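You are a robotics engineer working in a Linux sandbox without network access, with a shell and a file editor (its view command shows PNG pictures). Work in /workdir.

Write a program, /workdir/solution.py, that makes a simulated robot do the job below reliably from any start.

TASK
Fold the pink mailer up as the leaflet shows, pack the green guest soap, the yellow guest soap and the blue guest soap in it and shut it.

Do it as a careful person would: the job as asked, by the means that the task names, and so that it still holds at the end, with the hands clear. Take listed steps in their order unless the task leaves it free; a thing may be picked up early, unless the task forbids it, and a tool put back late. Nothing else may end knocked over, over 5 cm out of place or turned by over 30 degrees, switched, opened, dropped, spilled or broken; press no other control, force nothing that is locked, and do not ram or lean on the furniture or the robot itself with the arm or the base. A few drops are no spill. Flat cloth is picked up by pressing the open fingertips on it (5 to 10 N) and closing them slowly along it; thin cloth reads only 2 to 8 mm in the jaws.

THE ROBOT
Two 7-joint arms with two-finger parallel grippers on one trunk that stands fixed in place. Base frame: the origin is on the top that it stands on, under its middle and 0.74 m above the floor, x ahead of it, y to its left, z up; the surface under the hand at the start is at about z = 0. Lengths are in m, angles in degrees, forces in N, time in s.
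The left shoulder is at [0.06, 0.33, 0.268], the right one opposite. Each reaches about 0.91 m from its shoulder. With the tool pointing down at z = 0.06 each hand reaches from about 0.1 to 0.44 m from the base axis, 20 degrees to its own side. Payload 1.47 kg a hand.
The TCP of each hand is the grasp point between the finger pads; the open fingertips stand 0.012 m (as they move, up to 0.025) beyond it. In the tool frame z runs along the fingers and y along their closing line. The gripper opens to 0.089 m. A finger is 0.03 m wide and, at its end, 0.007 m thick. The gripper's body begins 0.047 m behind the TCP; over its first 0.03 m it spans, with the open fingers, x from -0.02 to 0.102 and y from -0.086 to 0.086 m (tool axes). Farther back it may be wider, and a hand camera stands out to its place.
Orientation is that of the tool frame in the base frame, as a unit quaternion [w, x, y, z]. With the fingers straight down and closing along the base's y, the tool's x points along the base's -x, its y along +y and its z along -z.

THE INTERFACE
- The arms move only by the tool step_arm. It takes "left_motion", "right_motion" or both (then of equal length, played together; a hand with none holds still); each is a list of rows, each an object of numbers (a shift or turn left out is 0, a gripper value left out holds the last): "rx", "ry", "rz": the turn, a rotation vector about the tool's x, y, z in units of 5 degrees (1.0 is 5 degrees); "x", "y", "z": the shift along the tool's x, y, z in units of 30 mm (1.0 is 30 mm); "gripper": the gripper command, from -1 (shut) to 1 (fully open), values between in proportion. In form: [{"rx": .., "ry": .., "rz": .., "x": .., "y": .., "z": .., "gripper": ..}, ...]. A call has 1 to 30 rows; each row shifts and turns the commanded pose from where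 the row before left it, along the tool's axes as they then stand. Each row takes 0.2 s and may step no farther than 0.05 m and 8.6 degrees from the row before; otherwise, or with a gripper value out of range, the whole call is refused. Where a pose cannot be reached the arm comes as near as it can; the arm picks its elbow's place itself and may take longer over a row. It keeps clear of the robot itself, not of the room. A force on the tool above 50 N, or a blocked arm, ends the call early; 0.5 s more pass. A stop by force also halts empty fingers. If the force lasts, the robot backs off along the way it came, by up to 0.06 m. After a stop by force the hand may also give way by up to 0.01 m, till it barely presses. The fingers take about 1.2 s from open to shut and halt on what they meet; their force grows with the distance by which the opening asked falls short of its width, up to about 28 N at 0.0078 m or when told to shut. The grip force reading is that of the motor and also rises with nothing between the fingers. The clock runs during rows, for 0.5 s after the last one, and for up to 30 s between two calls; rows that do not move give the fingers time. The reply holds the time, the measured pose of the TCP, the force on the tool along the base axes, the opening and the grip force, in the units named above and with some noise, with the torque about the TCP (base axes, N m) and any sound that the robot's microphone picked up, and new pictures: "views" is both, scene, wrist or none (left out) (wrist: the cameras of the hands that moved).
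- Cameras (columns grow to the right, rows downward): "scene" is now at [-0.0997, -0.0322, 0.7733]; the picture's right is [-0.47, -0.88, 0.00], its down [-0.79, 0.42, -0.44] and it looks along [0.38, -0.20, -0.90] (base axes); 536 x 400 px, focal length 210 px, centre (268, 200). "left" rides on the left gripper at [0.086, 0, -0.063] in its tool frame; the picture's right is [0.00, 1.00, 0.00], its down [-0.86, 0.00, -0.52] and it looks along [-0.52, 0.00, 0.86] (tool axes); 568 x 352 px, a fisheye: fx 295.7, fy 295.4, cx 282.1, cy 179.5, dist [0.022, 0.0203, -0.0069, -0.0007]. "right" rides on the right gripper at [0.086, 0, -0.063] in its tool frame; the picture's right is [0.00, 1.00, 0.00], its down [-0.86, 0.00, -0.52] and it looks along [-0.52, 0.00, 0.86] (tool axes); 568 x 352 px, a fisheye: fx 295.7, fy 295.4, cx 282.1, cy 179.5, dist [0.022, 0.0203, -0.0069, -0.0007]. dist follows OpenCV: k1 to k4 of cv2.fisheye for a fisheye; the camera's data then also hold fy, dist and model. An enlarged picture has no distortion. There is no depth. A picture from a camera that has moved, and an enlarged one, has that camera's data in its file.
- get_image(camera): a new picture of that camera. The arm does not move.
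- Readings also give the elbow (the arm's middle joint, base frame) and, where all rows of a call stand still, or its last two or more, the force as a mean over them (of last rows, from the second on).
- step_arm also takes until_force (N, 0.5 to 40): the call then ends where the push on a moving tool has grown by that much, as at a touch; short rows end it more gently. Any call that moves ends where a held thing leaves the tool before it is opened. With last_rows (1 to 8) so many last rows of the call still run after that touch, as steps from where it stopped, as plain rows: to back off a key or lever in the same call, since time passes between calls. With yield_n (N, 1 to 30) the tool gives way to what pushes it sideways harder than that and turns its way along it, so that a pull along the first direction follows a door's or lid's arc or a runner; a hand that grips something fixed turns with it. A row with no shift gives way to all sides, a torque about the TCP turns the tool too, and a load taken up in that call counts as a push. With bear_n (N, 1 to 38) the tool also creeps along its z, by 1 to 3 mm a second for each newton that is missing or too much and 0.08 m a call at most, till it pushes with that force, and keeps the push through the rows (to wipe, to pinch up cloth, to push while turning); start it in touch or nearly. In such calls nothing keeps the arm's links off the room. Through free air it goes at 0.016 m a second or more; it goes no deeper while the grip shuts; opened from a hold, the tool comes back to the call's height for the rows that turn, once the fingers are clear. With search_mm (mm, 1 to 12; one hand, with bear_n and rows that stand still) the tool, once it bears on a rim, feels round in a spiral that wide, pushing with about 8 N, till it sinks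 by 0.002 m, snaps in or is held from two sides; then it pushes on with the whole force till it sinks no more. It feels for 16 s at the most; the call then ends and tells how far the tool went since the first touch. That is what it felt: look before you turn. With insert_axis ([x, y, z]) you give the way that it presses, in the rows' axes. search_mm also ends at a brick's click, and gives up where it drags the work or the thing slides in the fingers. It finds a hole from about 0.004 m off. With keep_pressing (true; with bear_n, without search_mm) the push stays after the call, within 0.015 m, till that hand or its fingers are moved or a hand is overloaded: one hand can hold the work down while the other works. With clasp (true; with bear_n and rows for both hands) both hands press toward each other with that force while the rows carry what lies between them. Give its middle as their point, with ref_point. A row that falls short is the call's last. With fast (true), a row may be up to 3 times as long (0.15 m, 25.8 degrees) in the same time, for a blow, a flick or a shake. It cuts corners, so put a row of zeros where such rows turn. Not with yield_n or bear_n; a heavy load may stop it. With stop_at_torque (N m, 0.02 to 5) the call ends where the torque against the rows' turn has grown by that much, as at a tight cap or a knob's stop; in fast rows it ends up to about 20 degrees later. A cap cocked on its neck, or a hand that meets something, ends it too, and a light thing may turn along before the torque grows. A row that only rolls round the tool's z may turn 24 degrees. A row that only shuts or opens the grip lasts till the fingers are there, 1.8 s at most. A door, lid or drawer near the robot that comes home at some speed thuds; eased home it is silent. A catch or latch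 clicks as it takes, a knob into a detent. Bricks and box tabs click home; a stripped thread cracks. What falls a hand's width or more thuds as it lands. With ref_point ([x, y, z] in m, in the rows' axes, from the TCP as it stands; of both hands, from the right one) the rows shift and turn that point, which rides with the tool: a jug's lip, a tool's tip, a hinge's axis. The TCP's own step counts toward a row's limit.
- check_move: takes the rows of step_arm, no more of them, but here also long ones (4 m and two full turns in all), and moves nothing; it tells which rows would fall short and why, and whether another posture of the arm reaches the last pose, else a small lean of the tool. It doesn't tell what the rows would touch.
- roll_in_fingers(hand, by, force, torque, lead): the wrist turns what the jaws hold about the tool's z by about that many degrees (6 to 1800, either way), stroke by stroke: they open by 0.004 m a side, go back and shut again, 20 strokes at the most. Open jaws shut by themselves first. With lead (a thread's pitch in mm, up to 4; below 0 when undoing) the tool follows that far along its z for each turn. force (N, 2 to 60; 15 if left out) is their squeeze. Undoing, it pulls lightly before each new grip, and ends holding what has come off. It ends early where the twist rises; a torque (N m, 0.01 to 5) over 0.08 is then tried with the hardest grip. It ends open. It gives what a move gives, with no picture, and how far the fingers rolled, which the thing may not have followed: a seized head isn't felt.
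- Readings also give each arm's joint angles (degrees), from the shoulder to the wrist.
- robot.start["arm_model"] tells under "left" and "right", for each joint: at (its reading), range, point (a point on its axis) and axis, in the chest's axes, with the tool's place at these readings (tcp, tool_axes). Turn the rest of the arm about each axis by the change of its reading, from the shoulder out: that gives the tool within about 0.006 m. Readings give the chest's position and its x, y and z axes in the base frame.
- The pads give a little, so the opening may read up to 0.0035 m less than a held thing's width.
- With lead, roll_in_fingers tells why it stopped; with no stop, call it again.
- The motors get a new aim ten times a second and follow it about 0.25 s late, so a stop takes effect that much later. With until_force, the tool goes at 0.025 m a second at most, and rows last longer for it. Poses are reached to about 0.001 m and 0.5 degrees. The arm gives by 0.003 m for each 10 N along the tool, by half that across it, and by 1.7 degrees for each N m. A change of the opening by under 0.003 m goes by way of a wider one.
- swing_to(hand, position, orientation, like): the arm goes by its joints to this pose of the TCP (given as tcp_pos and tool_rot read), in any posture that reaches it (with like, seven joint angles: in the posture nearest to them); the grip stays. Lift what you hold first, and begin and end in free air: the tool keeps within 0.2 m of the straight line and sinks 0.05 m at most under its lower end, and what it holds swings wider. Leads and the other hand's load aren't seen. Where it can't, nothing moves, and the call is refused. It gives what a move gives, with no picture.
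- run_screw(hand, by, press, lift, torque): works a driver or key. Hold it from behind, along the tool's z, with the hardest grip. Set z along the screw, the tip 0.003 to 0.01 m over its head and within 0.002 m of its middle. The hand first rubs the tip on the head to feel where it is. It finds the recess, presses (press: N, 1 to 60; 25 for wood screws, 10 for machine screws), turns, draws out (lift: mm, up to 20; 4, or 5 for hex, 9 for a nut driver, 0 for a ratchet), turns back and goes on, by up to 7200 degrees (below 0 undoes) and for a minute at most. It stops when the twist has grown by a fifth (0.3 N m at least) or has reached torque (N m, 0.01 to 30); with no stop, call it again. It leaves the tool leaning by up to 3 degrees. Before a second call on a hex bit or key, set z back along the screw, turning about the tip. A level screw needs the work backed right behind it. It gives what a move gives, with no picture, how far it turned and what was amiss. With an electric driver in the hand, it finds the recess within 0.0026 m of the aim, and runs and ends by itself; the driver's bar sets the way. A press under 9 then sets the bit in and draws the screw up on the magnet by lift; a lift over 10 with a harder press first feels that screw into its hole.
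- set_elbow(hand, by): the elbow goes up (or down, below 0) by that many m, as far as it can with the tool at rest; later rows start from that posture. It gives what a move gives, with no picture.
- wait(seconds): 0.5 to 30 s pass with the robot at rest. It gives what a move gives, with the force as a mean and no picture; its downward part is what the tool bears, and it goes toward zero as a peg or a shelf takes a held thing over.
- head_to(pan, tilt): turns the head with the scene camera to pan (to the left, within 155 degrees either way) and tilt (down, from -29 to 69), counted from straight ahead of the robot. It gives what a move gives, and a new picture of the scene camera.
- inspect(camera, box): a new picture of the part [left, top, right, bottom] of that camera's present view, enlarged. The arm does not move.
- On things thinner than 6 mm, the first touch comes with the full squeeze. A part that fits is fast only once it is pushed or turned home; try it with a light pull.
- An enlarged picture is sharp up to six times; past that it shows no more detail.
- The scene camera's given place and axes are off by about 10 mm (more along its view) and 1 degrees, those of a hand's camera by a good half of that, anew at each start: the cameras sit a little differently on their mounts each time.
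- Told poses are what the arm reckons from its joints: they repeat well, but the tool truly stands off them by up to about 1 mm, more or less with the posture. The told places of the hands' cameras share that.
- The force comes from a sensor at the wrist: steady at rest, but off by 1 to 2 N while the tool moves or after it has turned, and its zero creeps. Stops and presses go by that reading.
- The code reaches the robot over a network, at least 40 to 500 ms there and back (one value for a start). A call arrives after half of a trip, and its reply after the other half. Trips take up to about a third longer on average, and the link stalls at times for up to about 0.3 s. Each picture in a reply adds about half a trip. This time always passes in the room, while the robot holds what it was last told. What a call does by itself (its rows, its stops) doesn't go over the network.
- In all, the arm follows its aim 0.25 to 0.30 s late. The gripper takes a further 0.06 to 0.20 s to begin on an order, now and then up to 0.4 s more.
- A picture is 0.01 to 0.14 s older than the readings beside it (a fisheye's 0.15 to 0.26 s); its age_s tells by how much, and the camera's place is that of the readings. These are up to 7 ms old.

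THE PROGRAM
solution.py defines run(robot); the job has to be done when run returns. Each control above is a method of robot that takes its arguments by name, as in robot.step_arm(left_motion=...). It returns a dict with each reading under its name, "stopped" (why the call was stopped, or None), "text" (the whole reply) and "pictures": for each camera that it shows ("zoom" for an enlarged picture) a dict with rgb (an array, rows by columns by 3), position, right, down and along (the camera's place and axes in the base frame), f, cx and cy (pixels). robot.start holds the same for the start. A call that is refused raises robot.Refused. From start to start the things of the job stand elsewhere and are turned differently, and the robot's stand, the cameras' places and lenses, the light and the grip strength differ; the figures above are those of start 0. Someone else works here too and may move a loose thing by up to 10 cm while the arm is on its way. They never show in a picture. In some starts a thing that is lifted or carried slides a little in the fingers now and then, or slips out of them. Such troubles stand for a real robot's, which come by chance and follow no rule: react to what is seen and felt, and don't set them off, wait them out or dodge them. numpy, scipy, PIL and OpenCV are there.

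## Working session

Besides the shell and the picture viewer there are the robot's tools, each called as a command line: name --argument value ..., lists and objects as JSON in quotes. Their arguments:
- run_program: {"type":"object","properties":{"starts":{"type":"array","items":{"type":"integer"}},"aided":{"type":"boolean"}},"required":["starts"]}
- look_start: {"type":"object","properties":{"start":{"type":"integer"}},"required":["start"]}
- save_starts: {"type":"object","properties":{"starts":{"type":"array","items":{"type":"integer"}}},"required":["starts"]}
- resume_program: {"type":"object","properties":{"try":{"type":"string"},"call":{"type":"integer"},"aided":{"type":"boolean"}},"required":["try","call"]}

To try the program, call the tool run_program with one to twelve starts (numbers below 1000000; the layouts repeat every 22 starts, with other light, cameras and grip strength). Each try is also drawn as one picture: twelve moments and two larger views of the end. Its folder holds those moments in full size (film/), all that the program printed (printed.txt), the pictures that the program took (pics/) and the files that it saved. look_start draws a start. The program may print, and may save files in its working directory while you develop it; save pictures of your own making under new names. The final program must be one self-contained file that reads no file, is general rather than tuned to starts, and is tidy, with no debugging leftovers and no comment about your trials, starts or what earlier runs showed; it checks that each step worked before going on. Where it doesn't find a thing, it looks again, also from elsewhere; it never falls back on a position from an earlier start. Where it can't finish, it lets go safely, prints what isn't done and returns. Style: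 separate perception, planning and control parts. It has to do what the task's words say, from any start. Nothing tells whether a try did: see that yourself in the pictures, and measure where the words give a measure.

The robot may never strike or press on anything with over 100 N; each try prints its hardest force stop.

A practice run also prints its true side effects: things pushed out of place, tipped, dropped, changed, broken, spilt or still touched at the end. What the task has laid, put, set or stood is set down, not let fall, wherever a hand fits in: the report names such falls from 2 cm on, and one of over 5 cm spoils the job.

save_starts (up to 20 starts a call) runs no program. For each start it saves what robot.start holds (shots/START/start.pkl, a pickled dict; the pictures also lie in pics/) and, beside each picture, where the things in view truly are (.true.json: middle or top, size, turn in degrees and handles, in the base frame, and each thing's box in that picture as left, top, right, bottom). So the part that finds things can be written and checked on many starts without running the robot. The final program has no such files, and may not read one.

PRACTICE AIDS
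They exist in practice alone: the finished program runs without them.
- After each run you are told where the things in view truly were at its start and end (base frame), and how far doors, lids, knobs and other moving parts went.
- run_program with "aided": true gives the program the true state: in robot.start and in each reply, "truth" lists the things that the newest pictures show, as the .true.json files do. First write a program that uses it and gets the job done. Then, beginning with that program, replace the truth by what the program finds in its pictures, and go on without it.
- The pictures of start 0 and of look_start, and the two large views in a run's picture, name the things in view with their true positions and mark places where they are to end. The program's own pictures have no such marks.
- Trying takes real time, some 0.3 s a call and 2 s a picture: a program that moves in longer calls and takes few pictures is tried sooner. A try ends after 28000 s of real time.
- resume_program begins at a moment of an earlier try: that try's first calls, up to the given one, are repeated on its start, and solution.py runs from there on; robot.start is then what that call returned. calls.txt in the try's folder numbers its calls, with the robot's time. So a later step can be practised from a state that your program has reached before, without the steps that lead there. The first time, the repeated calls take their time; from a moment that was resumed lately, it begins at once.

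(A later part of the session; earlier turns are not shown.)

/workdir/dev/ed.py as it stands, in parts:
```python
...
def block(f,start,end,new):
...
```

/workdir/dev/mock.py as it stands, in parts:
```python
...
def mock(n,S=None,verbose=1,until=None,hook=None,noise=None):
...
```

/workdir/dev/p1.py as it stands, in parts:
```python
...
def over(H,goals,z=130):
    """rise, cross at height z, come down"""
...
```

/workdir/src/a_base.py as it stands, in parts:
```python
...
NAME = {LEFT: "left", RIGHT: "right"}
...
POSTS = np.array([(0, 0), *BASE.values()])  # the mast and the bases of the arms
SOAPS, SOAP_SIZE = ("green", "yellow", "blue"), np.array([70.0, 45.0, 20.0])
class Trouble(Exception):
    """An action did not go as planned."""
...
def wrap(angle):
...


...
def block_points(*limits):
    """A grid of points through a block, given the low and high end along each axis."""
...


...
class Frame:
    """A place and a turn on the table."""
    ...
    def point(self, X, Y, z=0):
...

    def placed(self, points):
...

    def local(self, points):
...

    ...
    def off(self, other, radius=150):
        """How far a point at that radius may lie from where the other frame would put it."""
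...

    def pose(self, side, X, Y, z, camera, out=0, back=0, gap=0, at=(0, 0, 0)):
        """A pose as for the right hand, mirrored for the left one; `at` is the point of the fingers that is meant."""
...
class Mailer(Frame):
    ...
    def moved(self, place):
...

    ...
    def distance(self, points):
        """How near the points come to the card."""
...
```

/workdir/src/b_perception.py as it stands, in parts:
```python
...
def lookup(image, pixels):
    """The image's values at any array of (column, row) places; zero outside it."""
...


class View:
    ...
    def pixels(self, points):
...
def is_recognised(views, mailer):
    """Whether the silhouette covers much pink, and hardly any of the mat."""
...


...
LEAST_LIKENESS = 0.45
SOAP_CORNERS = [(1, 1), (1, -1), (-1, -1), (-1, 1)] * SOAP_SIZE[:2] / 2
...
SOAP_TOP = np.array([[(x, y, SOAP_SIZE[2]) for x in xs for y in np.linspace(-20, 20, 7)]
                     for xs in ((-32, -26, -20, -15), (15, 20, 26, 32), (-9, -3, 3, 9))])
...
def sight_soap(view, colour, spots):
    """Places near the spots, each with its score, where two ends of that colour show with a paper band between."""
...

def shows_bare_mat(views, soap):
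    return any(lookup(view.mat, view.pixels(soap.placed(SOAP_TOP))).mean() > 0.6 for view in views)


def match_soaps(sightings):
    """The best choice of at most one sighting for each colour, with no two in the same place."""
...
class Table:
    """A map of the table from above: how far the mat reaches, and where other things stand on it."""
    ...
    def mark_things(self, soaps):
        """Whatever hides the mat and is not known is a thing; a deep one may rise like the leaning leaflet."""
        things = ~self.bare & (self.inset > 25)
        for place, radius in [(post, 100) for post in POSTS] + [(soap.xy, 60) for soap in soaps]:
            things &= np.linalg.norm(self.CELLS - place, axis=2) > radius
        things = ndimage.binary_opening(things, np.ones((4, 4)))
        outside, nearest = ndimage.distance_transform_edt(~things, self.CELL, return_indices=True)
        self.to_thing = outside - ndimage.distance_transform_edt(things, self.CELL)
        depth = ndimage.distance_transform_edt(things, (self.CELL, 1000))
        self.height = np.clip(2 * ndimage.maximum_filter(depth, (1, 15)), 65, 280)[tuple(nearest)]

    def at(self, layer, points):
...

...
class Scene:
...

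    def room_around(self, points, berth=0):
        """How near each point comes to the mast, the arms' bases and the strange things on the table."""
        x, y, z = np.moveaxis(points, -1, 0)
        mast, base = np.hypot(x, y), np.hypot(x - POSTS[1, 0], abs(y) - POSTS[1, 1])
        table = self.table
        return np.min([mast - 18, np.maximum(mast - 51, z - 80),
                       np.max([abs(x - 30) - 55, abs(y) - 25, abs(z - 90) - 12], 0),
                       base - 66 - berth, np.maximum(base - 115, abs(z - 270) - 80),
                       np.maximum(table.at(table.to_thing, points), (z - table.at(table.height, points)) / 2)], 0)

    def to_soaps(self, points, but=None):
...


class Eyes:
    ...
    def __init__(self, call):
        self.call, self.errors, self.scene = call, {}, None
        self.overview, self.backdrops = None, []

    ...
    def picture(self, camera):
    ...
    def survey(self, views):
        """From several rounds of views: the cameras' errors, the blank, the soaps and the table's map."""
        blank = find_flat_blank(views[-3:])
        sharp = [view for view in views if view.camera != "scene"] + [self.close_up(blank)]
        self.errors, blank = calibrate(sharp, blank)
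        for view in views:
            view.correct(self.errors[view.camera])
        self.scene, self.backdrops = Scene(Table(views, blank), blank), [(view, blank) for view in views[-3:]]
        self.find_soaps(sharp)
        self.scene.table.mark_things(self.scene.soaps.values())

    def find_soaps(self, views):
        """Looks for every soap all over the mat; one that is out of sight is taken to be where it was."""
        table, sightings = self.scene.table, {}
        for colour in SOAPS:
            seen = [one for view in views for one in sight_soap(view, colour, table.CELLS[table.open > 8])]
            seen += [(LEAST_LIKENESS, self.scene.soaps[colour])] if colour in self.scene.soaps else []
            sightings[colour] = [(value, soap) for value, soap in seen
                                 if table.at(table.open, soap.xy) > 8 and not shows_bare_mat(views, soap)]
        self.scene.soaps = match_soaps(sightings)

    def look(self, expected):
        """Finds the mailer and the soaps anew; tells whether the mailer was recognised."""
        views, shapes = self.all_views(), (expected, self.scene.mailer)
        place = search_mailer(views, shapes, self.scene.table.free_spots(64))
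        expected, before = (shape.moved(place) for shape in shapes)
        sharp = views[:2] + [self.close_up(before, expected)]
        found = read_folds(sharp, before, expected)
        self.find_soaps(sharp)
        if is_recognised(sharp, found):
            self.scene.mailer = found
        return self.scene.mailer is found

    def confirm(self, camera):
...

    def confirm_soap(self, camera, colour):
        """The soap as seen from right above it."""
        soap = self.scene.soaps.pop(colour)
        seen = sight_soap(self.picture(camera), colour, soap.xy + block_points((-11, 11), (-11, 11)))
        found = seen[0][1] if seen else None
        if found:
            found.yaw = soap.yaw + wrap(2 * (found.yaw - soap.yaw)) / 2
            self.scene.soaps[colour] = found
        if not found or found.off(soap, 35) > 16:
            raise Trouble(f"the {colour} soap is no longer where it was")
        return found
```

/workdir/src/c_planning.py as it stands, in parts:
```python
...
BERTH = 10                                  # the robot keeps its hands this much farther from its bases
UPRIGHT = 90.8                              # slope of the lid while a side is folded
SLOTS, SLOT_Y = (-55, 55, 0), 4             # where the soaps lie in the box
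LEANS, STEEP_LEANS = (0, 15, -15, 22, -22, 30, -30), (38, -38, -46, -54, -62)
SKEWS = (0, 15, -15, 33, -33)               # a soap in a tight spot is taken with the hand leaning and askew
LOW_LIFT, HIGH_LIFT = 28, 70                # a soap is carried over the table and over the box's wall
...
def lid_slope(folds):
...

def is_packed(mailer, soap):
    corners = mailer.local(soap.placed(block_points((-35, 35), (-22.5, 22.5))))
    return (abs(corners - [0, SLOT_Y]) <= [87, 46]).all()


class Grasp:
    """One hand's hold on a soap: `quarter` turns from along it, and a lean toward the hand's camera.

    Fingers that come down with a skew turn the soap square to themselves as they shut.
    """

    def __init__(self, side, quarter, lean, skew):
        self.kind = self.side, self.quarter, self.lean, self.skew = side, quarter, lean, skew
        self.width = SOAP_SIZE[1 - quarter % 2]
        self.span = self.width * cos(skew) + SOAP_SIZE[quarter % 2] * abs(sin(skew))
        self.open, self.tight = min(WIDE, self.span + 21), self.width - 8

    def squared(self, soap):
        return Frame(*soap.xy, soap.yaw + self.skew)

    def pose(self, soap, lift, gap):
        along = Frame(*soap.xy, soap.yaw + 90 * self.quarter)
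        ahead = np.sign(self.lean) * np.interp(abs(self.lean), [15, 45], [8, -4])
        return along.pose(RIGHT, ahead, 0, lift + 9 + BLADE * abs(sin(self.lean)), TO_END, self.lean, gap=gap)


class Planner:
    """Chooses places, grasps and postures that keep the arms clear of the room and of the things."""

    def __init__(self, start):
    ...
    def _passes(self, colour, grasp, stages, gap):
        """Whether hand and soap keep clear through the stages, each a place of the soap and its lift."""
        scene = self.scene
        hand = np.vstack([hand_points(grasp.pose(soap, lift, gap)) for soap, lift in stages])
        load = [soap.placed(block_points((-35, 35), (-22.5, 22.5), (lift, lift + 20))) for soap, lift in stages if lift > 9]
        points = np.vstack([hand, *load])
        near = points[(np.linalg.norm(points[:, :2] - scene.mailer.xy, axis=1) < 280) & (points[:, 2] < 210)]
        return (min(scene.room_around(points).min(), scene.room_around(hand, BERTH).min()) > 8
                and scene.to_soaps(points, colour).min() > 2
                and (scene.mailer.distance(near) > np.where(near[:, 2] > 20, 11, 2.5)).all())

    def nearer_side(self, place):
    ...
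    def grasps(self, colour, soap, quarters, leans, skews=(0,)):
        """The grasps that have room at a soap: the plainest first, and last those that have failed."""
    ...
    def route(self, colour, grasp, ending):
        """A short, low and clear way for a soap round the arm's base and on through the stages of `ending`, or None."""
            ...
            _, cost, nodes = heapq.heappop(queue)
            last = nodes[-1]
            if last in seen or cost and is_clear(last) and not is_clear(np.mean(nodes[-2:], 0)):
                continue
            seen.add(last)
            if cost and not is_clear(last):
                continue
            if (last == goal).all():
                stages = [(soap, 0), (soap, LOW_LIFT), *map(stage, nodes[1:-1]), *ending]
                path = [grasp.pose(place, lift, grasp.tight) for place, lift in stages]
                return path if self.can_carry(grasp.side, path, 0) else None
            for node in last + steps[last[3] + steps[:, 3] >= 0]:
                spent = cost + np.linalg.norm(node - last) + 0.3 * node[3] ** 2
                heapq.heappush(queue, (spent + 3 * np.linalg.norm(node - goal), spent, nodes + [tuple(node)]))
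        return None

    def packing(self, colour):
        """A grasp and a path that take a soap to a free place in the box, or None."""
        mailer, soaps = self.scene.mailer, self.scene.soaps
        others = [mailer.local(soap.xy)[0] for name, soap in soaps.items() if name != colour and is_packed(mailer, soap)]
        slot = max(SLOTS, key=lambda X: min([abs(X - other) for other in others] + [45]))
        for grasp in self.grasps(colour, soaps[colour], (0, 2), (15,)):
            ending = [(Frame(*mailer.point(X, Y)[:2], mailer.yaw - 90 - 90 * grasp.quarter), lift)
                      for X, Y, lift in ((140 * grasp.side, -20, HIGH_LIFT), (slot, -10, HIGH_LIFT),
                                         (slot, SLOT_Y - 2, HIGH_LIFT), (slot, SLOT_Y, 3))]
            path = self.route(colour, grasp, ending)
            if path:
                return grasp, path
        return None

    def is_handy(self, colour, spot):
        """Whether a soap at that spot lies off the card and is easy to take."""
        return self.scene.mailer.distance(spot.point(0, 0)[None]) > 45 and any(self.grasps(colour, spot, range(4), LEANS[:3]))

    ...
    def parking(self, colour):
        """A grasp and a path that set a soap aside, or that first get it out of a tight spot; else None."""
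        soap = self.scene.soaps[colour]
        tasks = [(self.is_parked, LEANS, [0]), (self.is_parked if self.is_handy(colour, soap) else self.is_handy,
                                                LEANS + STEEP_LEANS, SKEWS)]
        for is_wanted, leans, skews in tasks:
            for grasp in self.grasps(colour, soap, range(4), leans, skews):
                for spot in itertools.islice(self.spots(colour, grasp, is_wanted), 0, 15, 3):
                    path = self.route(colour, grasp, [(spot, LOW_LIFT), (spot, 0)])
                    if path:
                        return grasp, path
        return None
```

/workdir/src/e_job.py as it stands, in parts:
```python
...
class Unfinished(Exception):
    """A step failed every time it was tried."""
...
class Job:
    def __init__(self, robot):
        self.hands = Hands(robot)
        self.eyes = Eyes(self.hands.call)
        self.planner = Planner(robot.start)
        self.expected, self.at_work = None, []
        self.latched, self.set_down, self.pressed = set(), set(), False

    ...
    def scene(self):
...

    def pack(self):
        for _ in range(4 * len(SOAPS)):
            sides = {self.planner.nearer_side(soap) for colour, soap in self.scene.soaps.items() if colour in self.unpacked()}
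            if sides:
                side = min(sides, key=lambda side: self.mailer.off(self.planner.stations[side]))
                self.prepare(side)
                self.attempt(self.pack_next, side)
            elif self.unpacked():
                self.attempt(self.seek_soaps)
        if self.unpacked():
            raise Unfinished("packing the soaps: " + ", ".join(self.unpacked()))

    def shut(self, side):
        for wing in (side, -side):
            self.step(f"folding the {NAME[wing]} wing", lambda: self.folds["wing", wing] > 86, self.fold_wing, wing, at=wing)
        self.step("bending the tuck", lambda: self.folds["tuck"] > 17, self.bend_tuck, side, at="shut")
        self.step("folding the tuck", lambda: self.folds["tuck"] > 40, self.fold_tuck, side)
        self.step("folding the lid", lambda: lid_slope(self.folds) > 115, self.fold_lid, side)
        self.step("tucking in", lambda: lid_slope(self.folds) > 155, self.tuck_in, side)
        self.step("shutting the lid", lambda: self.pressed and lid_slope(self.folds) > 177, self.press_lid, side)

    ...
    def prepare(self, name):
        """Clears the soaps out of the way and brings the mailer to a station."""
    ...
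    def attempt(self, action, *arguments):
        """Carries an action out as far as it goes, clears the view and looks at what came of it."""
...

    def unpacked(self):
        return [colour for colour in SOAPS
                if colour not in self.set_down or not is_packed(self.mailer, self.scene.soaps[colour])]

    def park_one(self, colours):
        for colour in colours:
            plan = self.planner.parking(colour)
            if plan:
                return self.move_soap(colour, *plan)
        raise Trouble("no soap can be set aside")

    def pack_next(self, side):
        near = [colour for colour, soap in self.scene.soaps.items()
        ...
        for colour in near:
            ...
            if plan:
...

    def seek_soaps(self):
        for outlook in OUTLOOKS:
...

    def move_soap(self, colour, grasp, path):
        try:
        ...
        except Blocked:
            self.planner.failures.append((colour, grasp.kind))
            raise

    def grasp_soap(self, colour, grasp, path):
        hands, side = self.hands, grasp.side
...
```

View /tmp/a.png

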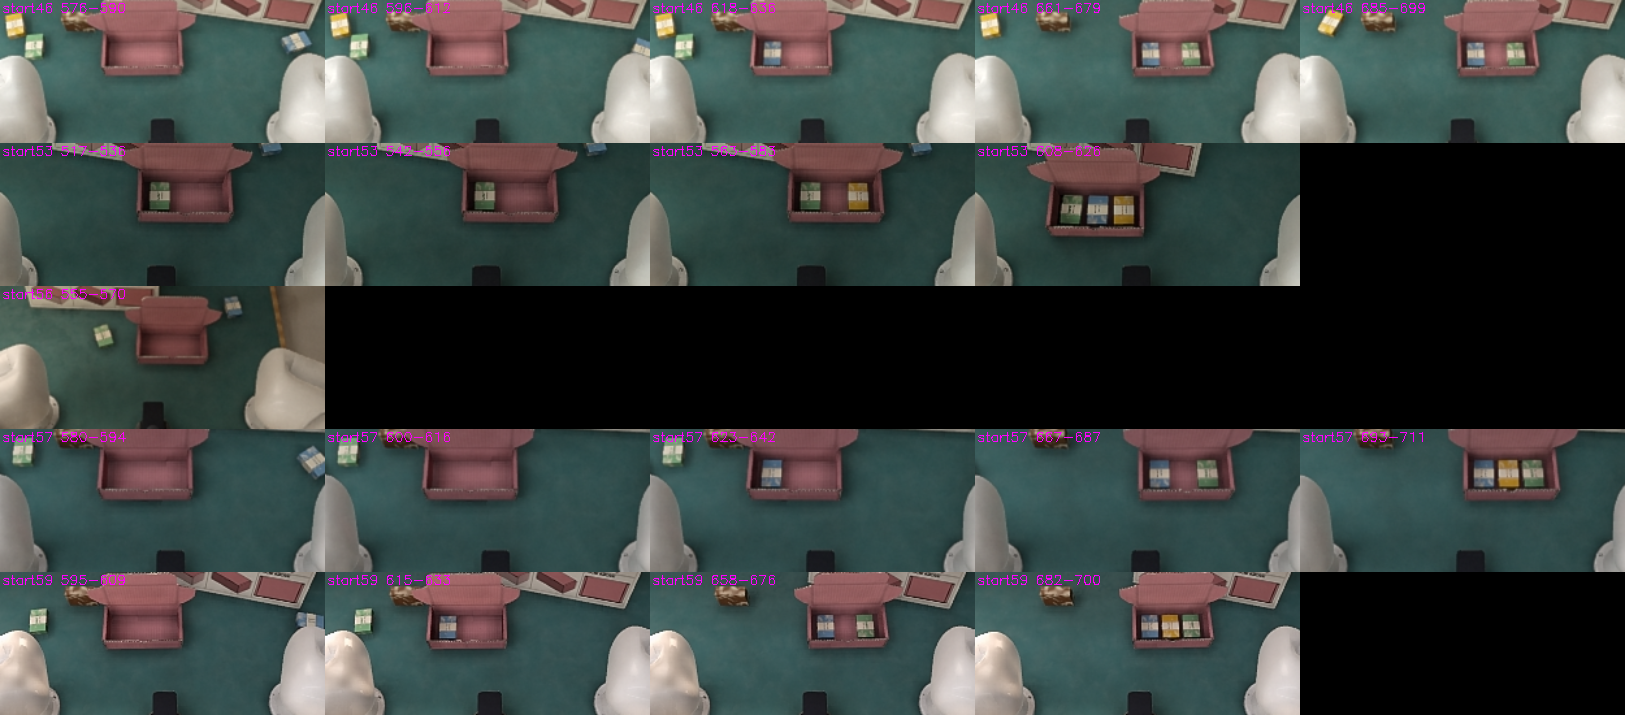

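```bash
cd /workdir && python3 - <<'EOF'
import sys; sys.path.insert(0,'dev'); from ed import *
# ---- perception
sub('b', """        things = ~self.bare & (self.inset > 25)
        for place, radius in [(post, 100) for post in POSTS] + [(soap.xy, 60) for soap in soaps]:
            things &= np.linalg.norm(self.CELLS - place, axis=2) > radius
        things = ndimage.binary_opening(things, np.ones((4, 4)))
""", """        for place, radius in [(post, 100) for post in POSTS] + [(soap.xy, 60) for soap in soaps]:
            self.bare |= np.linalg.norm(self.CELLS - place, axis=2) <= radius
        things = ndimage.binary_opening(~self.bare & (self.inset > 25), np.ones((4, 4)))
""")
sub('b', "self.overview, self.backdrops = None, []", "self.overview, self.backdrops, self.seen_closely = None, [], None")
block('b', "    def find_soaps(self, views):", "    def look(self, expected):", '''    def find_soaps(self, views):
        """Looks for every soap all over the mat; one that is hidden from view is taken to be where it was."""
        table, known, sightings = self.scene.table, self.scene.soaps, {}
        for colour in SOAPS:
            seen = [one for view in views for one in sight_soap(view, colour, table.CELLS[table.open > 8])]
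            if colour in known:
                seen.append((1 if colour == self.seen_closely else LEAST_LIKENESS, known[colour]))
            sightings[colour] = [(value, soap) for value, soap in seen if table.at(table.open, soap.xy) > 8
                                 and all(on_soap(view, view.mat, soap) < 0.6 for view in views)]
        self.scene.soaps, self.seen_closely = match_soaps(sightings), None
        table.mark_things([soap for soap in self.scene.soaps.values() if not known or table.at(table.to_thing, soap.xy) < 0])

''')
sub('b', """        self.find_soaps(sharp)
        self.scene.table.mark_things(self.scene.soaps.values())
""", """        self.find_soaps(sharp)
""")
sub('b', '''def shows_bare_mat(views, soap):
    return any(lookup(view.mat, view.pixels(soap.placed(SOAP_TOP))).mean() > 0.6 for view in views)
''', '''def on_soap(view, image, soap):
    return lookup(image, view.pixels(soap.placed(SOAP_TOP))).mean()
''')
s = open('src/b_perception.py').read(); i = s.index("    def confirm_soap(self, camera, colour):")
open('src/b_perception.py', 'w').write(s[:i] + '''    def confirm_soap(self, camera, colour):
        """The soap as seen from right above it or, where glare blots it out, as it was seen before."""
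        view, soap = self.picture(camera), self.scene.soaps.pop(colour)
        seen = sight_soap(view, colour, soap.xy + block_points((-11, 11), (-11, 11)))
        if not seen and on_soap(view, view.glare, soap) < 0.3:
            raise Trouble(f"the {colour} soap is no longer where it was")
        found = seen[0][1] if seen else soap
        found.yaw = soap.yaw + wrap(2 * (found.yaw - soap.yaw)) / 2
        self.scene.soaps[colour] = found
        if found.off(soap, 35) > 16:
            self.seen_closely = colour
            raise Trouble(f"the {colour} soap lies otherwise than planned for")
        return found
''')
# ---- planning
block('c', "def is_packed(mailer, soap):", "class Grasp:", '''def is_inside(mailer, soap):
    return (abs(mailer.local(soap.xy)) < [100, 50]).all()


def slot_of(mailer, soap):
    """The slot that a soap takes up, if all of it lies well within the box."""
    corners = mailer.local(soap.placed(SOAP_CORNERS))
    if (abs(corners - [0, SLOT_Y]) <= [87, 46]).all():
        return min(SLOTS, key=lambda X: abs(X - corners[:, 0].mean()))
    return None


''')
block('c', "    def packing(self, colour):", "    def is_handy(self, colour, spot):", '''    def free_slot(self, colour):
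        """The slot for a soap: one that those which follow it from its side need not be carried over."""
        mailer, others = self.scene.mailer, dict(self.scene.soaps)
        side = self.nearer_side(others.pop(colour))
        taken = [mailer.local(soap.xy)[0] for soap in others.values() if is_inside(mailer, soap)]
        following = sum(self.nearer_side(soap) == side for soap in others.values() if not is_inside(mailer, soap))
        wanted = side * SLOTS[following]
        return max(SLOTS, key=lambda X: (min([abs(X - other) for other in taken] + [45]), -abs(X - wanted)))

    def packing(self, colour):
        """A grasp, a path and a free place in the box to which they take a soap, or None."""
        mailer, soap, slot = self.scene.mailer, self.scene.soaps[colour], self.free_slot(colour)
        for grasp in self.grasps(colour, soap, (0, 2), (15,)):
            ending = [(Frame(*mailer.point(X, Y)[:2], mailer.yaw - 90 - 90 * grasp.quarter), lift)
                      for X, Y, lift in ((140 * grasp.side, -20, HIGH_LIFT), (slot, -10, HIGH_LIFT),
                                         (slot, SLOT_Y - 2, HIGH_LIFT), (slot, SLOT_Y, 3))]
            goal = ending[-1][0]
            path = (grasp.path([(soap, 3), (soap, LOW_LIFT), (goal, LOW_LIFT), (goal, 3)]) if is_inside(mailer, soap)
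                    else self.route(colour, grasp, ending))
            if path:
                return grasp, path, goal
        return None

''')
sub('c', "SLOTS, SLOT_Y = (-55, 55, 0), 4 ", "SLOTS, SLOT_Y = (55, 0, -55), 4 ")
sub('c', """                stages = [(soap, 0), (soap, LOW_LIFT), *map(stage, nodes[1:-1]), *ending]
                path = [grasp.pose(place, lift, grasp.tight) for place, lift in stages]
""", """                path = grasp.path([(soap, 0), (soap, LOW_LIFT), *map(stage, nodes[1:-1]), *ending])
""")
sub('c', """TO_END, self.lean, gap=gap)

""", """TO_END, self.lean, gap=gap)

    def path(self, stages):
        return [self.pose(soap, lift, self.tight) for soap, lift in stages]

""")
sub('c', """                    if path:
                        return grasp, path
""", """                    if path:
                        return grasp, path, spot
""")
sub('c', '''"""A grasp and a path that set a soap aside, or that first get it out of a tight spot; else None."""''',
 '''"""A grasp, a path and a spot to set a soap aside, or to get it out of a tight place first; else None."""''')
# ---- job
sub('e', "self.latched, self.set_down, self.pressed", "self.latched, self.filled, self.pressed")
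block('e', "    def pack(self):", "    def shut(self, side):", '''    def pack(self):
        planner = self.planner
        for _ in range(5 * len(SOAPS)):
            fallen = self.loose_soaps(lambda soap: is_inside(self.mailer, soap))
            sides = [side for side in NAME if self.loose_soaps(lambda soap: planner.nearer_side(soap) == side)]
            if fallen:
                self.attempt(self.pack_one, fallen)
            elif sides:
                side = min(sides, key=lambda side: self.mailer.off(planner.stations[side]))
                self.prepare(side)
                self.attempt(self.pack_one, self.loose_soaps(lambda soap: planner.nearer_side(soap) == side))
            elif self.unpacked():
                self.attempt(self.seek_soaps)
        if self.unpacked():
            raise Unfinished("packing the soaps: " + ", ".join(self.unpacked()))

''')
block('e', "    def unpacked(self):", "    def park_one(self, colours):", '''    def unpacked(self):
        soaps = self.scene.soaps
        return [colour for colour in SOAPS if colour not in soaps or slot_of(self.mailer, soaps[colour]) not in self.filled]

    def loose_soaps(self, is_meant):
        return [colour for colour, soap in self.scene.soaps.items() if colour in self.unpacked() and is_meant(soap)]

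''')
block('e', "    def pack_next(self, side):", "    def seek_soaps(self):", '''    def pack_one(self, colours):
        """A soap that has fallen into the box is set down anew too, unless it lies well and the fingers have no room."""
        for colour in colours:
            plan = self.planner.packing(colour)
            if plan:
                self.move_soap(colour, *plan)
            slot = slot_of(self.mailer, self.scene.soaps[colour])
            if slot is not None:
                return self.filled.add(slot)
        return self.park_one(colours)

''')
sub('e', """    def move_soap(self, colour, grasp, path):""", """    def move_soap(self, colour, grasp, path, goal):""")
sub('e', """            self.planner.failures.append((colour, grasp.kind))
            raise
""", """            self.planner.failures.append((colour, grasp.kind))
            raise
        self.scene.soaps[colour] = goal
""")
EOF
grep -n "is_packed\|set_down\|pack_next\|shows_bare" src/*.py dev/*.py dev/*.sh | cut -c1-150 | head -20; sed -n '/^class Frame/,/^class Mailer/p' src/a_base.py | grep -v '^$' | head -48
```

```text
src/d_control.py:156:    def set_down(self, side, path, widest):
src/e_job.py:405:            hands.set_down(side, path, grasp.span)
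src/e_job.py:409:                hands.set_down(side, path[reached + 1::-1], grasp.span)
dev/mock.py:51:    def set_down(s,side,path,width):
dev/mock.py:52:        Hands.set_down(s,side,path,width); S=s.P.scene; c=s.eyes.colour; so=S.soaps[c]
dev/mock.py:63:            if is_packed(M,f): s.scene.soaps[c]=Frame(*e.placed(M.local(f.xy)),f.yaw+e.yaw-M.yaw)
dev/shim.py:63:    state = dict(n=R.n, arm_model=R.start['arm_model'], errors=job.eyes.errors, mailer=flat_m(S.mailer), soaps=flat_s(S.soaps), latched
dev/soapeval.py:32:            if own and max(own) > LEAST_LIKENESS: SC['box' if is_packed(Mailer(*case['mailer']), Frame(*t)) else 'true'].append((ro
dev/soapfeat.py:9:        t = case['truth'][c]; inbox = is_packed(Mailer(*case['mailer']), Frame(*t))
dev/soapfeat.py:12:                if tb.at(tb.open, f.xy) < 8 or shows_bare_mat(V, f): continue
dev/t7.py:11:_sd=MockHands.set_down
dev/t7.py:13:MockHands.set_down=sd
dev/t7.py:16:    G=[]; t=time.time(); J=mock(int(n),verbose=0,until=os.environ.get("UNTIL")); print('==',n,J.end,round(time.time()-t),'s',' '.join('%s
class Frame:
    """A place and a turn on the table."""
    def __init__(self, x, y, yaw):
        self.xy, self.yaw = np.array([x, y], float), float(yaw)
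    def way(self, X, Y):
        return spin(self.yaw) @ [X, Y]
    def point(self, X, Y, z=0):
        return np.append(self.xy + self.way(X, Y), z)
    def placed(self, points):
        return np.concatenate([points[..., :2] @ spin(self.yaw).T + self.xy, points[..., 2:]], -1)
    def local(self, points):
        return np.concatenate([(points[..., :2] - self.xy) @ spin(self.yaw), points[..., 2:]], -1)
    def toward(self, other, part):
        return Frame(*(self.xy + (other.xy - self.xy) * part), self.yaw + wrap(other.yaw - self.yaw) * part)
    def off(self, other, radius=150):
        """How far a point at that radius may lie from where the other frame would put it."""
        return np.linalg.norm(self.xy - other.xy) + radius * abs(math.radians(wrap(self.yaw - other.yaw)))
    def pose(self, side, X, Y, z, camera, out=0, back=0, gap=0, at=(0, 0, 0)):
        """A pose as for the right hand, mirrored for the left one; `at` is the point of the fingers that is meant."""
        pose = np.array([*self.point(side * X, Y, z), self.yaw + 90 + side * (camera - 90),
                         *self.way(side * out, back), gap])
        if any(at):
            pose[:3] -= tool_axes(pose) @ [at[0], side * at[1], at[2]]
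        return pose
def mailer_panels():
    """The flat blank: each panel's parent, a point of its crease, the way to its free edge, and its outline.
    X runs along the box toward the right arm, and Y from the middle of the bottom toward the lid.
    """
    def across(half):
        return half + [(-x, y) for x, y in half[::-1]]
    def along(half):
        return half + [(x, -y) for x, y in half[::-1]]
    panels = {
        "bottom": (None, (0, 0), (0, 1), across([(103.2, -51.5), (103.2, 51.5)])),
        "front": ("bottom", (0, -51.5), (0, -1),
                  across([(100, -51.5), (100, -104.5), (11, -104.5), (8, -97), (3, -94)])),
        "back": ("bottom", (0, 51.5), (0, 1), across([(100, 51.5), (100, 104.5)])),
        "lid": ("back", (0, 104.5), (0, 1), across([(92, 104.5), (92, 204.3)])),
        "tuck": ("lid", (0, 204.3), (0, 1), across([(87.5, 204.3), (86.7, 232), (84.5, 240), (78.5, 247), (69, 250)])),
    }
    ear = [(100, 54.7), (143.5, 54.7), (147, 58), (147, 87.8), (123, 100.7), (100, 102.7)]
    wing = [(92, 107), (103, 110), (114, 118), (126, 131), (135.7, 148), (135.7, 182), (92, 197)]
    for side in NAME:
        for name, parent, outline in (
                ("front ear", "front", [(x, -y) for x, y in ear]),
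                ("back ear", "back", ear),
                ("wing", "lid", wing),
                ("outer", "bottom", along([(103.2, 53), (156.2, 53)])),
```

```bash
cd /workdir && sed -n '/^class Mailer/,/def panel_frames/p' src/a_base.py; sed -n 44,90p dev/mock.py | cut -c1-260; sed -n 58,110p dev/shim.py | cut -c1-330; grep -n "Table.__new__" dev/*.py | cut -c1-170; cat dev/m.sh
```

```text
class Mailer(Frame):
    """Where the mailer lies and how far each of its creases is folded."""

    def __init__(self, x, y, yaw, folds=()):
        super().__init__(x, y, yaw)
        self.folds = {**dict.fromkeys(PANELS, 0.0), **dict(folds)}

    def moved(self, place):
        return Mailer(*place.xy, place.yaw, self.folds)

    def folded(self, folds):
        return Mailer(*self.xy, self.yaw, {**self.folds, **dict(folds)})

    def panel_frames(self):
    def wait(s,*a): pass
    def gap(s,side): return 10 if s.aim[side][6]==3 else s.aim[side][6]
    def measured(s,side,gap=None): return s.aim[side]
    def press(s,side,*a): s.move({side:at_height(s.aim[side],2)})
    def bear(s,side,way,force): s.move({side:at_height(s.aim[side],0)}); return 3
    def pinch(s,side,t): s.grip(side,0)
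    def holds(s,*a): return True
    def set_down(s,side,path,width):
        Hands.set_down(s,side,path,width); S=s.P.scene; c=s.eyes.colour; so=S.soaps[c]
        so=Frame(*so.xy,so.yaw+(path[0][3]-so.yaw+45)%90-45); t=Frame(*path[-1][:2],so.yaw+path[-1][3]-path[0][3]); S.soaps[c]=Frame(*t.placed(-so.local(path[0][:2])),t.yaw)
class MockEyes:
    def __init__(s,S): s.S=S; s.scene=None; s.noise=None
    def turn_head(s): pass
    def all_views(s): return []
    def survey(s,v): s.scene=s.S
    def look(s,e):
        if s.noise: e=s.noise(s.scene.mailer,e)
        M=s.scene.mailer
        for c,f in list(s.scene.soaps.items()):
            if is_packed(M,f): s.scene.soaps[c]=Frame(*e.placed(M.local(f.xy)),f.yaw+e.yaw-M.yaw)
        s.scene.mailer=e; return True
    def confirm(s,c): pass
    def confirm_soap(s,cam,c): s.colour=c; return s.scene.soaps[c]
def mock(n,S=None,verbose=1,until=None,hook=None,noise=None):
    start=pickle.load(open(f'/workdir/shots/{n}/start.pkl','rb'))
    class R: pass
    R.start=start; J=Job(R); J.hands=MockHands(J.planner,start); J.eyes=J.hands.eyes=MockEyes(S or real_scene(n)); real=J.attempt; J.acts=[]
    def attempt(action,*a):
        if action.__name__==until: raise Unfinished('until')
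        J.hands.notes=[]; t=time.process_time(); J.eyes.noise=noise if action.__name__=='push' else None; real(action,*a); N=J.hands.notes; M=J.mailer
        J.acts.append((action.__name__,min([x[1] for x in N if x[0]!='m']+[999]),min([x[1] for x in N]+[999]),min([x[2] for x in N]+[999]),time.process_time()-t))
        if hook: hook(J,action.__name__)
        if not N: raise Unfinished("idle "+action.__name__)
        if verbose: print('%-10s (%.0f,%.0f,%.0f) %.0fs'%(action.__name__,*M.xy,wrap(M.yaw),time.process_time()-t),' '.join('%s%.0f'%x[:2]+('/%.0f'%x[2] if x[2]<5 else '') for x in N[-14:]),flush=True)
    J.attempt=attempt; J.end='done'
    try: J.run()
    except Unfinished as e: J.end=str(e)
    return J
def show(J,a): pass
if __name__=='__main__' and sys.argv[0].endswith('mock.py'): print(mock(int(sys.argv[1])).end)
def grasp_table(P,colour,sides=NAME):
    S=P.scene; soap=S.soaps[colour]; print(colour,soap.xy.round(),round(soap.yaw))
    for side in sides:
        for q in range(4):
          for skew in SKEWS[:5-2*(q%2)]:
            o=[]
            for lean in LEANS:
        ROWS[q] = []
        if j is not None: out.append('%s %s lee %.0f err %.0f' % (NAME[q][0], now.round(1).tolist(), P.leeway(q, now[None])[0], abs(j - now).max()) + (' pred %s' % j.round().tolist() if abs(j - now).max() > 4 else ''))
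    print('#%d' % s.n, s.act, name[:5], ' | '.join(out), 'LEANT' * ('leant' in r['text']), file=JLOG, flush=True)
def dump(job, kind, before, **more):
    R = job.hands.robot; S = job.scene
    state = dict(n=R.n, arm_model=R.start['arm_model'], errors=job.eyes.errors, mailer=flat_m(S.mailer), soaps=flat_s(S.soaps), latched=job.latched, set_down=job.set_down, aim=job.hands.aim,
                 extra={k: v for k, v in job.__dict__.items() if k not in ('hands', 'eyes', 'planner', 'expected')})
    pickle.dump(dict(kind=kind, act=R.act, before=before, pics=R.pics, truth=R.T, state=state, **more), open('%04d_%s.pkl' % (R.n, kind), 'wb')); R.pics = []
def wrap_eye(name):
    real = getattr(Eyes, name, None)
    def f(self, *a):
        job = JOB; R = job.hands.robot; R.T = {}; R.pics = []; S = self.scene; before = (flat_m(S.mailer), flat_s(S.soaps)); t = time.process_time(); out = None
        try:
            if TRUTH or not real:
                if name == 'look': self.all_views(); out = True; S.mailer = truth_mailer(R.T, a[0]); S.soaps.update(truth_soaps(R.T))
                else: self.picture(a[0])
                if name == 'confirm_soap':
                    out = truth_soaps(R.T)[a[1]]; out.yaw = S.soaps[a[1]].yaw + (out.yaw - S.soaps[a[1]].yaw + 90) % 180 - 90
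                    if out.off(S.soaps[a[1]], 30) > 20: S.soaps[a[1]] = out; raise Trouble('soap moved')
            else:
                out = real(self, *a)
            return out
        finally:
            if name == 'look':
                log('LOOK #%d' % R.n, fmt(S.mailer), '%.1fs' % (time.process_time() - t), {c[0]: np.r_[f.xy, f.yaw].round().astype(int).tolist() for c, f in S.soaps.items()})
                if R.T and not TRUTH: log('TRUE     ', fmt(truth_mailer(R.T, S.mailer)), {c[0]: np.r_[f.xy, f.yaw].round().astype(int).tolist() for c, f in truth_soaps(R.T).items()})
            dump(job, name, before, args=[flat_m(x) if isinstance(x, Mailer) else x for x in a])
    setattr(Eyes, name, f)
for name in ('look', 'confirm', 'confirm_soap'): wrap_eye(name)
_attempt = Job.attempt
def attempt(self, action, *a):
    R = self.hands.robot; R.act = action.__name__; log('ACT #%d' % R.n, R.act, [x.xy.round().tolist() if isinstance(x, Frame) else x for x in a])
    COUNT[R.act] = COUNT.get(R.act, 0) + 1
    if STOP and COUNT.get(STOP[0], 0) >= STOP[1] or sum(COUNT.values()) > MOST: raise Unfinished('dev stop')
    def act(*a):
        try: return action(*a)
        except Trouble as e: log('TROUBLE', e, [(f.name, f.lineno) for f in traceback.extract_tb(e.__traceback__)][1:]); raise
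    act.__name__ = action.__name__
    return _attempt(self, act, *a)
Job.attempt = attempt; COUNT = {}
_survey = Eyes.survey
def survey(self, views):
    R = JOB.hands.robot
    try: _survey(self, views)
    finally: pickle.dump(dict(pics=R.pics, truth=R.T, table=self.scene and self.scene.table.__dict__, blank=self.scene and flat_m(self.scene.mailer), arm_model=R.start['arm_model']), open('survey.pkl', 'wb'))
    log('SURVEY', fmt(self.scene.mailer), self.scene.table.low, self.scene.table.high)
Eyes.survey = survey
_init = Job.__init__
def init(self, robot):
    global JOB
    state = RESUME and pickle.load(open(RESUME, 'rb'))['state']
    R = Dbg(robot, state); R.job = JOB = self; _init(self, R)
    if state:
dev/pv.py:20:    tb=Table.__new__(Table); tb.__dict__=sv['table']; S=Scene(tb,Mailer(*st['mailer'])); S.soaps={c:Frame(*v) for c,v in st['soaps'].items()}
dev/pv.py:23:    d,m,so=pickle.load(open(f'/tmp/sc{p}{n}.pkl','rb')); tb=Table.__new__(Table); tb.__dict__=d; S=Scene(tb,Mailer(*m)); S.soaps={c:Frame(*v) for c,v in so.i
dev/pv.py:57:    tb=Table.__new__(Table); tb.__dict__=sv['table']; S=Scene(tb,before or Mailer(*D['before'][0])); S.soaps={c:Frame(*v) for c,v in D['before'][1].items()}
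dev/shim.py:112:        tb = Table.__new__(Table); tb.__dict__ = sv['table']; E = self.eyes; E.errors = state['errors']; E.scene = Scene(tb, Mailer(*state['mailer'])); E.
dev/soapeval.py:18:    sv = pickle.load(open(case['run'] + '/survey.pkl', 'rb')); tb = Table.__new__(Table); tb.__dict__ = sv['table']; tb.open = np.minimum(tb.inset, np.
#!/bin/bash
# mock many layouts on two cores: m.sh LIM N...
cd /workdir; L=$1; shift; printf '%s\n' "$@" | xargs -P2 -n1 sh -c 'python3 dev/t7.py '$L' 0 $0 2>&1 | tail -8 | cut -c1-230'
```

```bash
cd /workdir && python3 - <<'EOF'
import sys, re; sys.path.insert(0,'dev'); from ed import *
sub('a', """    def panel_frames(self):""", """    def contains(self, soap):
        return (abs(self.local(soap.xy)) < [100, 50]).all()

    def panel_frames(self):""")
sub('c', '''def is_inside(mailer, soap):
    return (abs(mailer.local(soap.xy)) < [100, 50]).all()


''', '')
for f in ('src/c_planning.py', 'src/e_job.py'):
    s = open(f).read(); open(f, 'w').write(re.sub(r"is_inside\(([a-z.]*), soap\)", r"\1.contains(soap)", s))
sub('b', """    def room_around(self, points, berth=0):""", '''    def set_mailer(self, mailer):
        """The soaps that are in the mailer have come along with it."""
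        before, self.mailer = self.mailer, mailer
        for soap in filter(before.contains, self.soaps.values()):
            soap.xy, soap.yaw = mailer.placed(before.local(soap.xy)), soap.yaw + mailer.yaw - before.yaw

    def room_around(self, points, berth=0):''')
sub('b', """        self.find_soaps(sharp)
        if is_recognised(sharp, found):
            self.scene.mailer = found
""", """        if is_recognised(sharp, found):
            self.scene.set_mailer(found)
        self.find_soaps(sharp)
""")
# dev tools
s = open('dev/pv.py').read()
s = re.sub(r"tb=Table.__new__\(Table\); tb.__dict__=([a-z'\[\]]*);", r"tb=old_table(\1);", s)
s += '''
def old_table(d):
    tb = Table.__new__(Table); tb.__dict__ = dict(d); tb.open = np.minimum(tb.inset, np.linalg.norm(tb.CELLS[:, :, None] - POSTS, axis=3).min(2) - 60); tb.bare = tb.to_thing > 0; return tb
def is_packed(M, f): return slot_of(M, f) is not None
'''
open('dev/pv.py', 'w').write(s)
s = open('dev/shim.py').read().replace("set_down=job.set_down, ", ""); open('dev/shim.py', 'w').write(s)
s = open('dev/mock.py').read(); open('dev/mock.py', 'w').write(s)
EOF
sed -n 110,125p dev/shim.py | cut -c1-420; cat dev/t7.py | cut -c1-300; dev/m.sh -5 0 3
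```

```text
    if state:
        sv = pickle.load(open(os.path.dirname(RESUME) + '/survey.pkl', 'rb')); pickle.dump(sv, open('survey.pkl', 'wb'))
        tb = Table.__new__(Table); tb.__dict__ = sv['table']; E = self.eyes; E.errors = state['errors']; E.scene = Scene(tb, Mailer(*state['mailer'])); E.scene.soaps = {c: Frame(*v) for c, v in state['soaps'].items()}
        p = dict(sv['pics'][0][1]); p['rgb'] = cv2.imdecode(np.frombuffer(p['png'], np.uint8), 1); E.overview = E._view('scene', p)
        def pc(p): p = dict(p); p['rgb'] = cv2.imdecode(np.frombuffer(p['png'], np.uint8), 1); return p
        V = [E._view(c, pc(p)) for c, p in sv['pics'][-4:-1]]; blank = Mailer(*sv['blank']) if 'blank' in sv else truth_mailer(sv['truth'], Mailer(0, 0, 0)); E.backdrops = [(v, blank) for v in V]
        self.__dict__.update(state['extra']); self.hands.aim = state['aim']; self.planner.lay_out(E.scene); R.act = "resume"; D = pickle.load(open(RESUME, "rb")); E.scene.mailer = Mailer(*D["before"][0]); E.look(Mailer(*D["args"][0]))
Job.__init__ = init
_run = run
def run(robot):
    try: _run(robot)
    except Exception: traceback.print_exc(file=LOG); print(traceback.format_exc()[-600:]); LOG.flush()
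    if STOP or MOST < 200: robot.head_to(pan=150, tilt=-20)
_step = Job.step
def step(self, name, *a, **k):
    global FROM
exec(open('dev/mock.py').read())
import os
def hover(self,side,path):
    l,j=self.planner.rehearse(side,path)
    if l<LIM:
        import traceback
        print('  LOW',[f.name for f in traceback.extract_stack()][-5:-1],NAME[side],round(l),round(j[2]),np.r_[self.mailer.xy].round())
        if WHY: why(self.planner,side,path,(-10,5,15,25,40))
    gate,*w=self.planner.way_in(side,path[0]); self.hands.swing(side,gate,j); self.at_work.append(side); self.hands.move({side:w})
Job.hover=hover
_sd=MockHands.set_down
def sd(s,side,path,w): G.append('%s%s%d/%.0f'%(s.eyes.colour[0],NAME[side][0].upper(),w,np.hypot(*path[0][4:6]))); _sd(s,side,path,w)
MockHands.set_down=sd
LIM=int(sys.argv[1]); WHY=int(sys.argv[2])
for n in sys.argv[3:]:
    G=[]; t=time.time(); J=mock(int(n),verbose=0,until=os.environ.get("UNTIL")); print('==',n,J.end,round(time.time()-t),'s',' '.join('%s:%.0f/%.0f'%(a[0],a[2],a[3]) for a in J.acts[1:] if a[2]<6 or a[3]<0 or a[2]<20 and a[0] in('clasp','park_one','pack_next')), 'clasps',sum(a[0]=='clasp' for a in J
== 0 done 15 s  clasps 2 gL45/22 yL45/0 bR45/15 gL45/15 yL45/15 slowest 3
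== 3 done 59 s  clasps 5 gR45/30 yL70/15 yL45/15 bL70/15 bL45/15 gR45/15 slowest 35
```

```bash
cd /workdir && sed -i "s/'pack_next'/'pack_one'/" dev/t7.py && cat > /tmp/inbox.py <<'EOF'
exec(open('dev/mock.py').read())
J = mock(0, verbose=0, until='pack_one'); P = J.planner; S = J.scene
for side in NAME:
    S.mailer = M = S.mailer.moved(P.stations[side]); print(side, M.xy, lid_slope(M.folds))
    for Y, yaw in ((0, 0), (-10, 0), (8, 0), (-5, 15), (-5, -15), (-5, 35), (-5, 70)):
        o = []
        for X in (-65, -55, -45, -35, -20, 0, 20, 35, 45, 55, 65):
            S.soaps = {'green': Frame(*M.point(X, Y)[:2], M.yaw + 90 + yaw)}
            p = P.packing('green'); o.append('P' + NAME[p[0].side][0] if p else 'ok' if is_packed(M, S.soaps['green']) else 'pk' if X in (0, 55) and P.parking('green') else '--')
        print(Y, yaw, *o)
EOF
OMP_NUM_THREADS=1 python3 /tmp/inbox.py; sed -n '/^HAND/,/^def hand_points/p' src/a_base.py | head -20; grep -n -A12 "^def hand_points" src/a_base.py
```

```text
-1 [275. -90.] 93.19964160930944
0 0 -- ok ok ok Pr Pr Pr ok ok ok --
-10 0 -- -- -- -- -- -- -- -- -- -- --
8 0 -- ok ok ok Pr Pr Pr ok ok ok --
-5 15 -- -- -- -- -- pk -- -- -- -- --
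-5 -15 -- -- -- -- -- pk -- -- -- -- --
-5 35 -- -- -- -- -- pk -- -- -- -- --
-5 70 -- -- ok ok ok ok ok ok ok -- --
1 [275.  55.] 93.19964160930944
0 0 -- ok ok ok Pl Pl Pl ok ok ok --
-10 0 -- -- -- -- -- -- -- -- -- -- --
8 0 -- ok ok ok Pl Pl Pl ok ok ok --
-5 15 -- -- -- -- -- pk -- -- -- -- --
-5 -15 -- -- -- -- -- pk -- -- -- -- --
-5 35 -- -- -- -- -- pk -- -- -- -- --
-5 70 -- -- ok ok ok ok ok ok ok -- --
HAND_SHAPES = {}


def hand_points(pose):
128:def hand_points(pose):
129-    """Points that fill the hand: fingers, knuckles, body, plug and camera."""
130-    gap = round(pose[6])
131-    if gap not in HAND_SHAPES:
132-        half, body = gap / 2, 47.5 + finger_reach(gap)
133-        points = np.vstack([
134-            block_points((-BLADE, BLADE), (half, half + PAD), (0, 41)),
135-            block_points((-8, 8), (half + PAD, half + 13.4), (10, 41)),
136-            block_points((-14, 14), (half, half + 26), (50, 60)),
137-            block_points((-7, 7), (40, 50 + 0.39 * gap), (58 + 0.15 * gap, 72 + 0.15 * gap)),
138-            block_points((-23, 23), (0, 48), (body, body + 30)),
139-            block_points((-30, 30), (0, 46), (body + 30, body + 75)),
140-            block_points((-32, 32), (0, 32), (body + 75, body + 220)),
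```

```bash
cd /workdir && python3 - <<'EOF'
import sys, re; sys.path.insert(0,'dev'); from ed import *
sub('c', """        return (min(scene.room_around(points).min(), scene.room_around(hand, BERTH).min()) > 8
                and scene.to_soaps(points, colour).min() > 2
                and (scene.mailer.distance(near) > np.where(near[:, 2] > 20, 11, 2.5)).all())
""", """        snug = (near[:, 2] <= 20) | scene.mailer.contains(stages[0][0])
        return (min(scene.room_around(points).min(), scene.room_around(hand, BERTH).min()) > 8
                and scene.to_soaps(points, colour).min() > 2
                and (scene.mailer.distance(near) > np.where(snug, 2.5, 11)).all())
""")
sub('c', """        for grasp in self.grasps(colour, soap, (0, 2), (15,)):
            ending""", """        for grasp in self.grasps(colour, soap, (0, 2), (15,), SKEWS if mailer.contains(soap) else [0]):
            ending""")
sub('c', """            goal = ending[-1][0]
            path = (grasp.path([(soap, 3), (soap, LOW_LIFT), (goal, LOW_LIFT), (goal, 3)]) if mailer.contains(soap)
""", """            start, goal = grasp.squared(soap), ending[-1][0]
            path = (grasp.path([(start, 3), (start, LOW_LIFT), (goal, LOW_LIFT), (goal, 3)]) if mailer.contains(soap)
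""")
EOF
sed -i 's/for side in NAME:/for side in (LEFT,):/; s/(-10, 0), (8, 0)/(-10, 0), (-14, 0), (12, 0)/; s/.P. + NAME\[p\[0\].side\]\[0\]/"P%d" % round(wrap(p[1][0][3] - p[1][-1][3]))/' /tmp/inbox.py; OMP_NUM_THREADS=1 python3 /tmp/inbox.py
```

```text
-1 [275. -90.] 93.19964160930944
0 0 -- ok ok P0 P0 P0 P0 P0 ok ok --
-10 0 -- -- -- P0 P0 P0 P0 P0 -- -- --
-14 0 -- -- -- P0 P0 P0 P0 P0 -- -- --
12 0 -- ok P33 P0 P0 P0 P0 P0 P-33 ok --
-5 15 -- -- P15 P15 P15 P15 P15 -- -- -- --
-5 -15 -- -- -- -- P-15 P-15 P-15 P-15 P-15 -- --
-5 35 P2 -- -- -- P2 P2 P2 -- -- -- P2
-5 70 -- -- ok ok ok ok ok ok ok -- --
```

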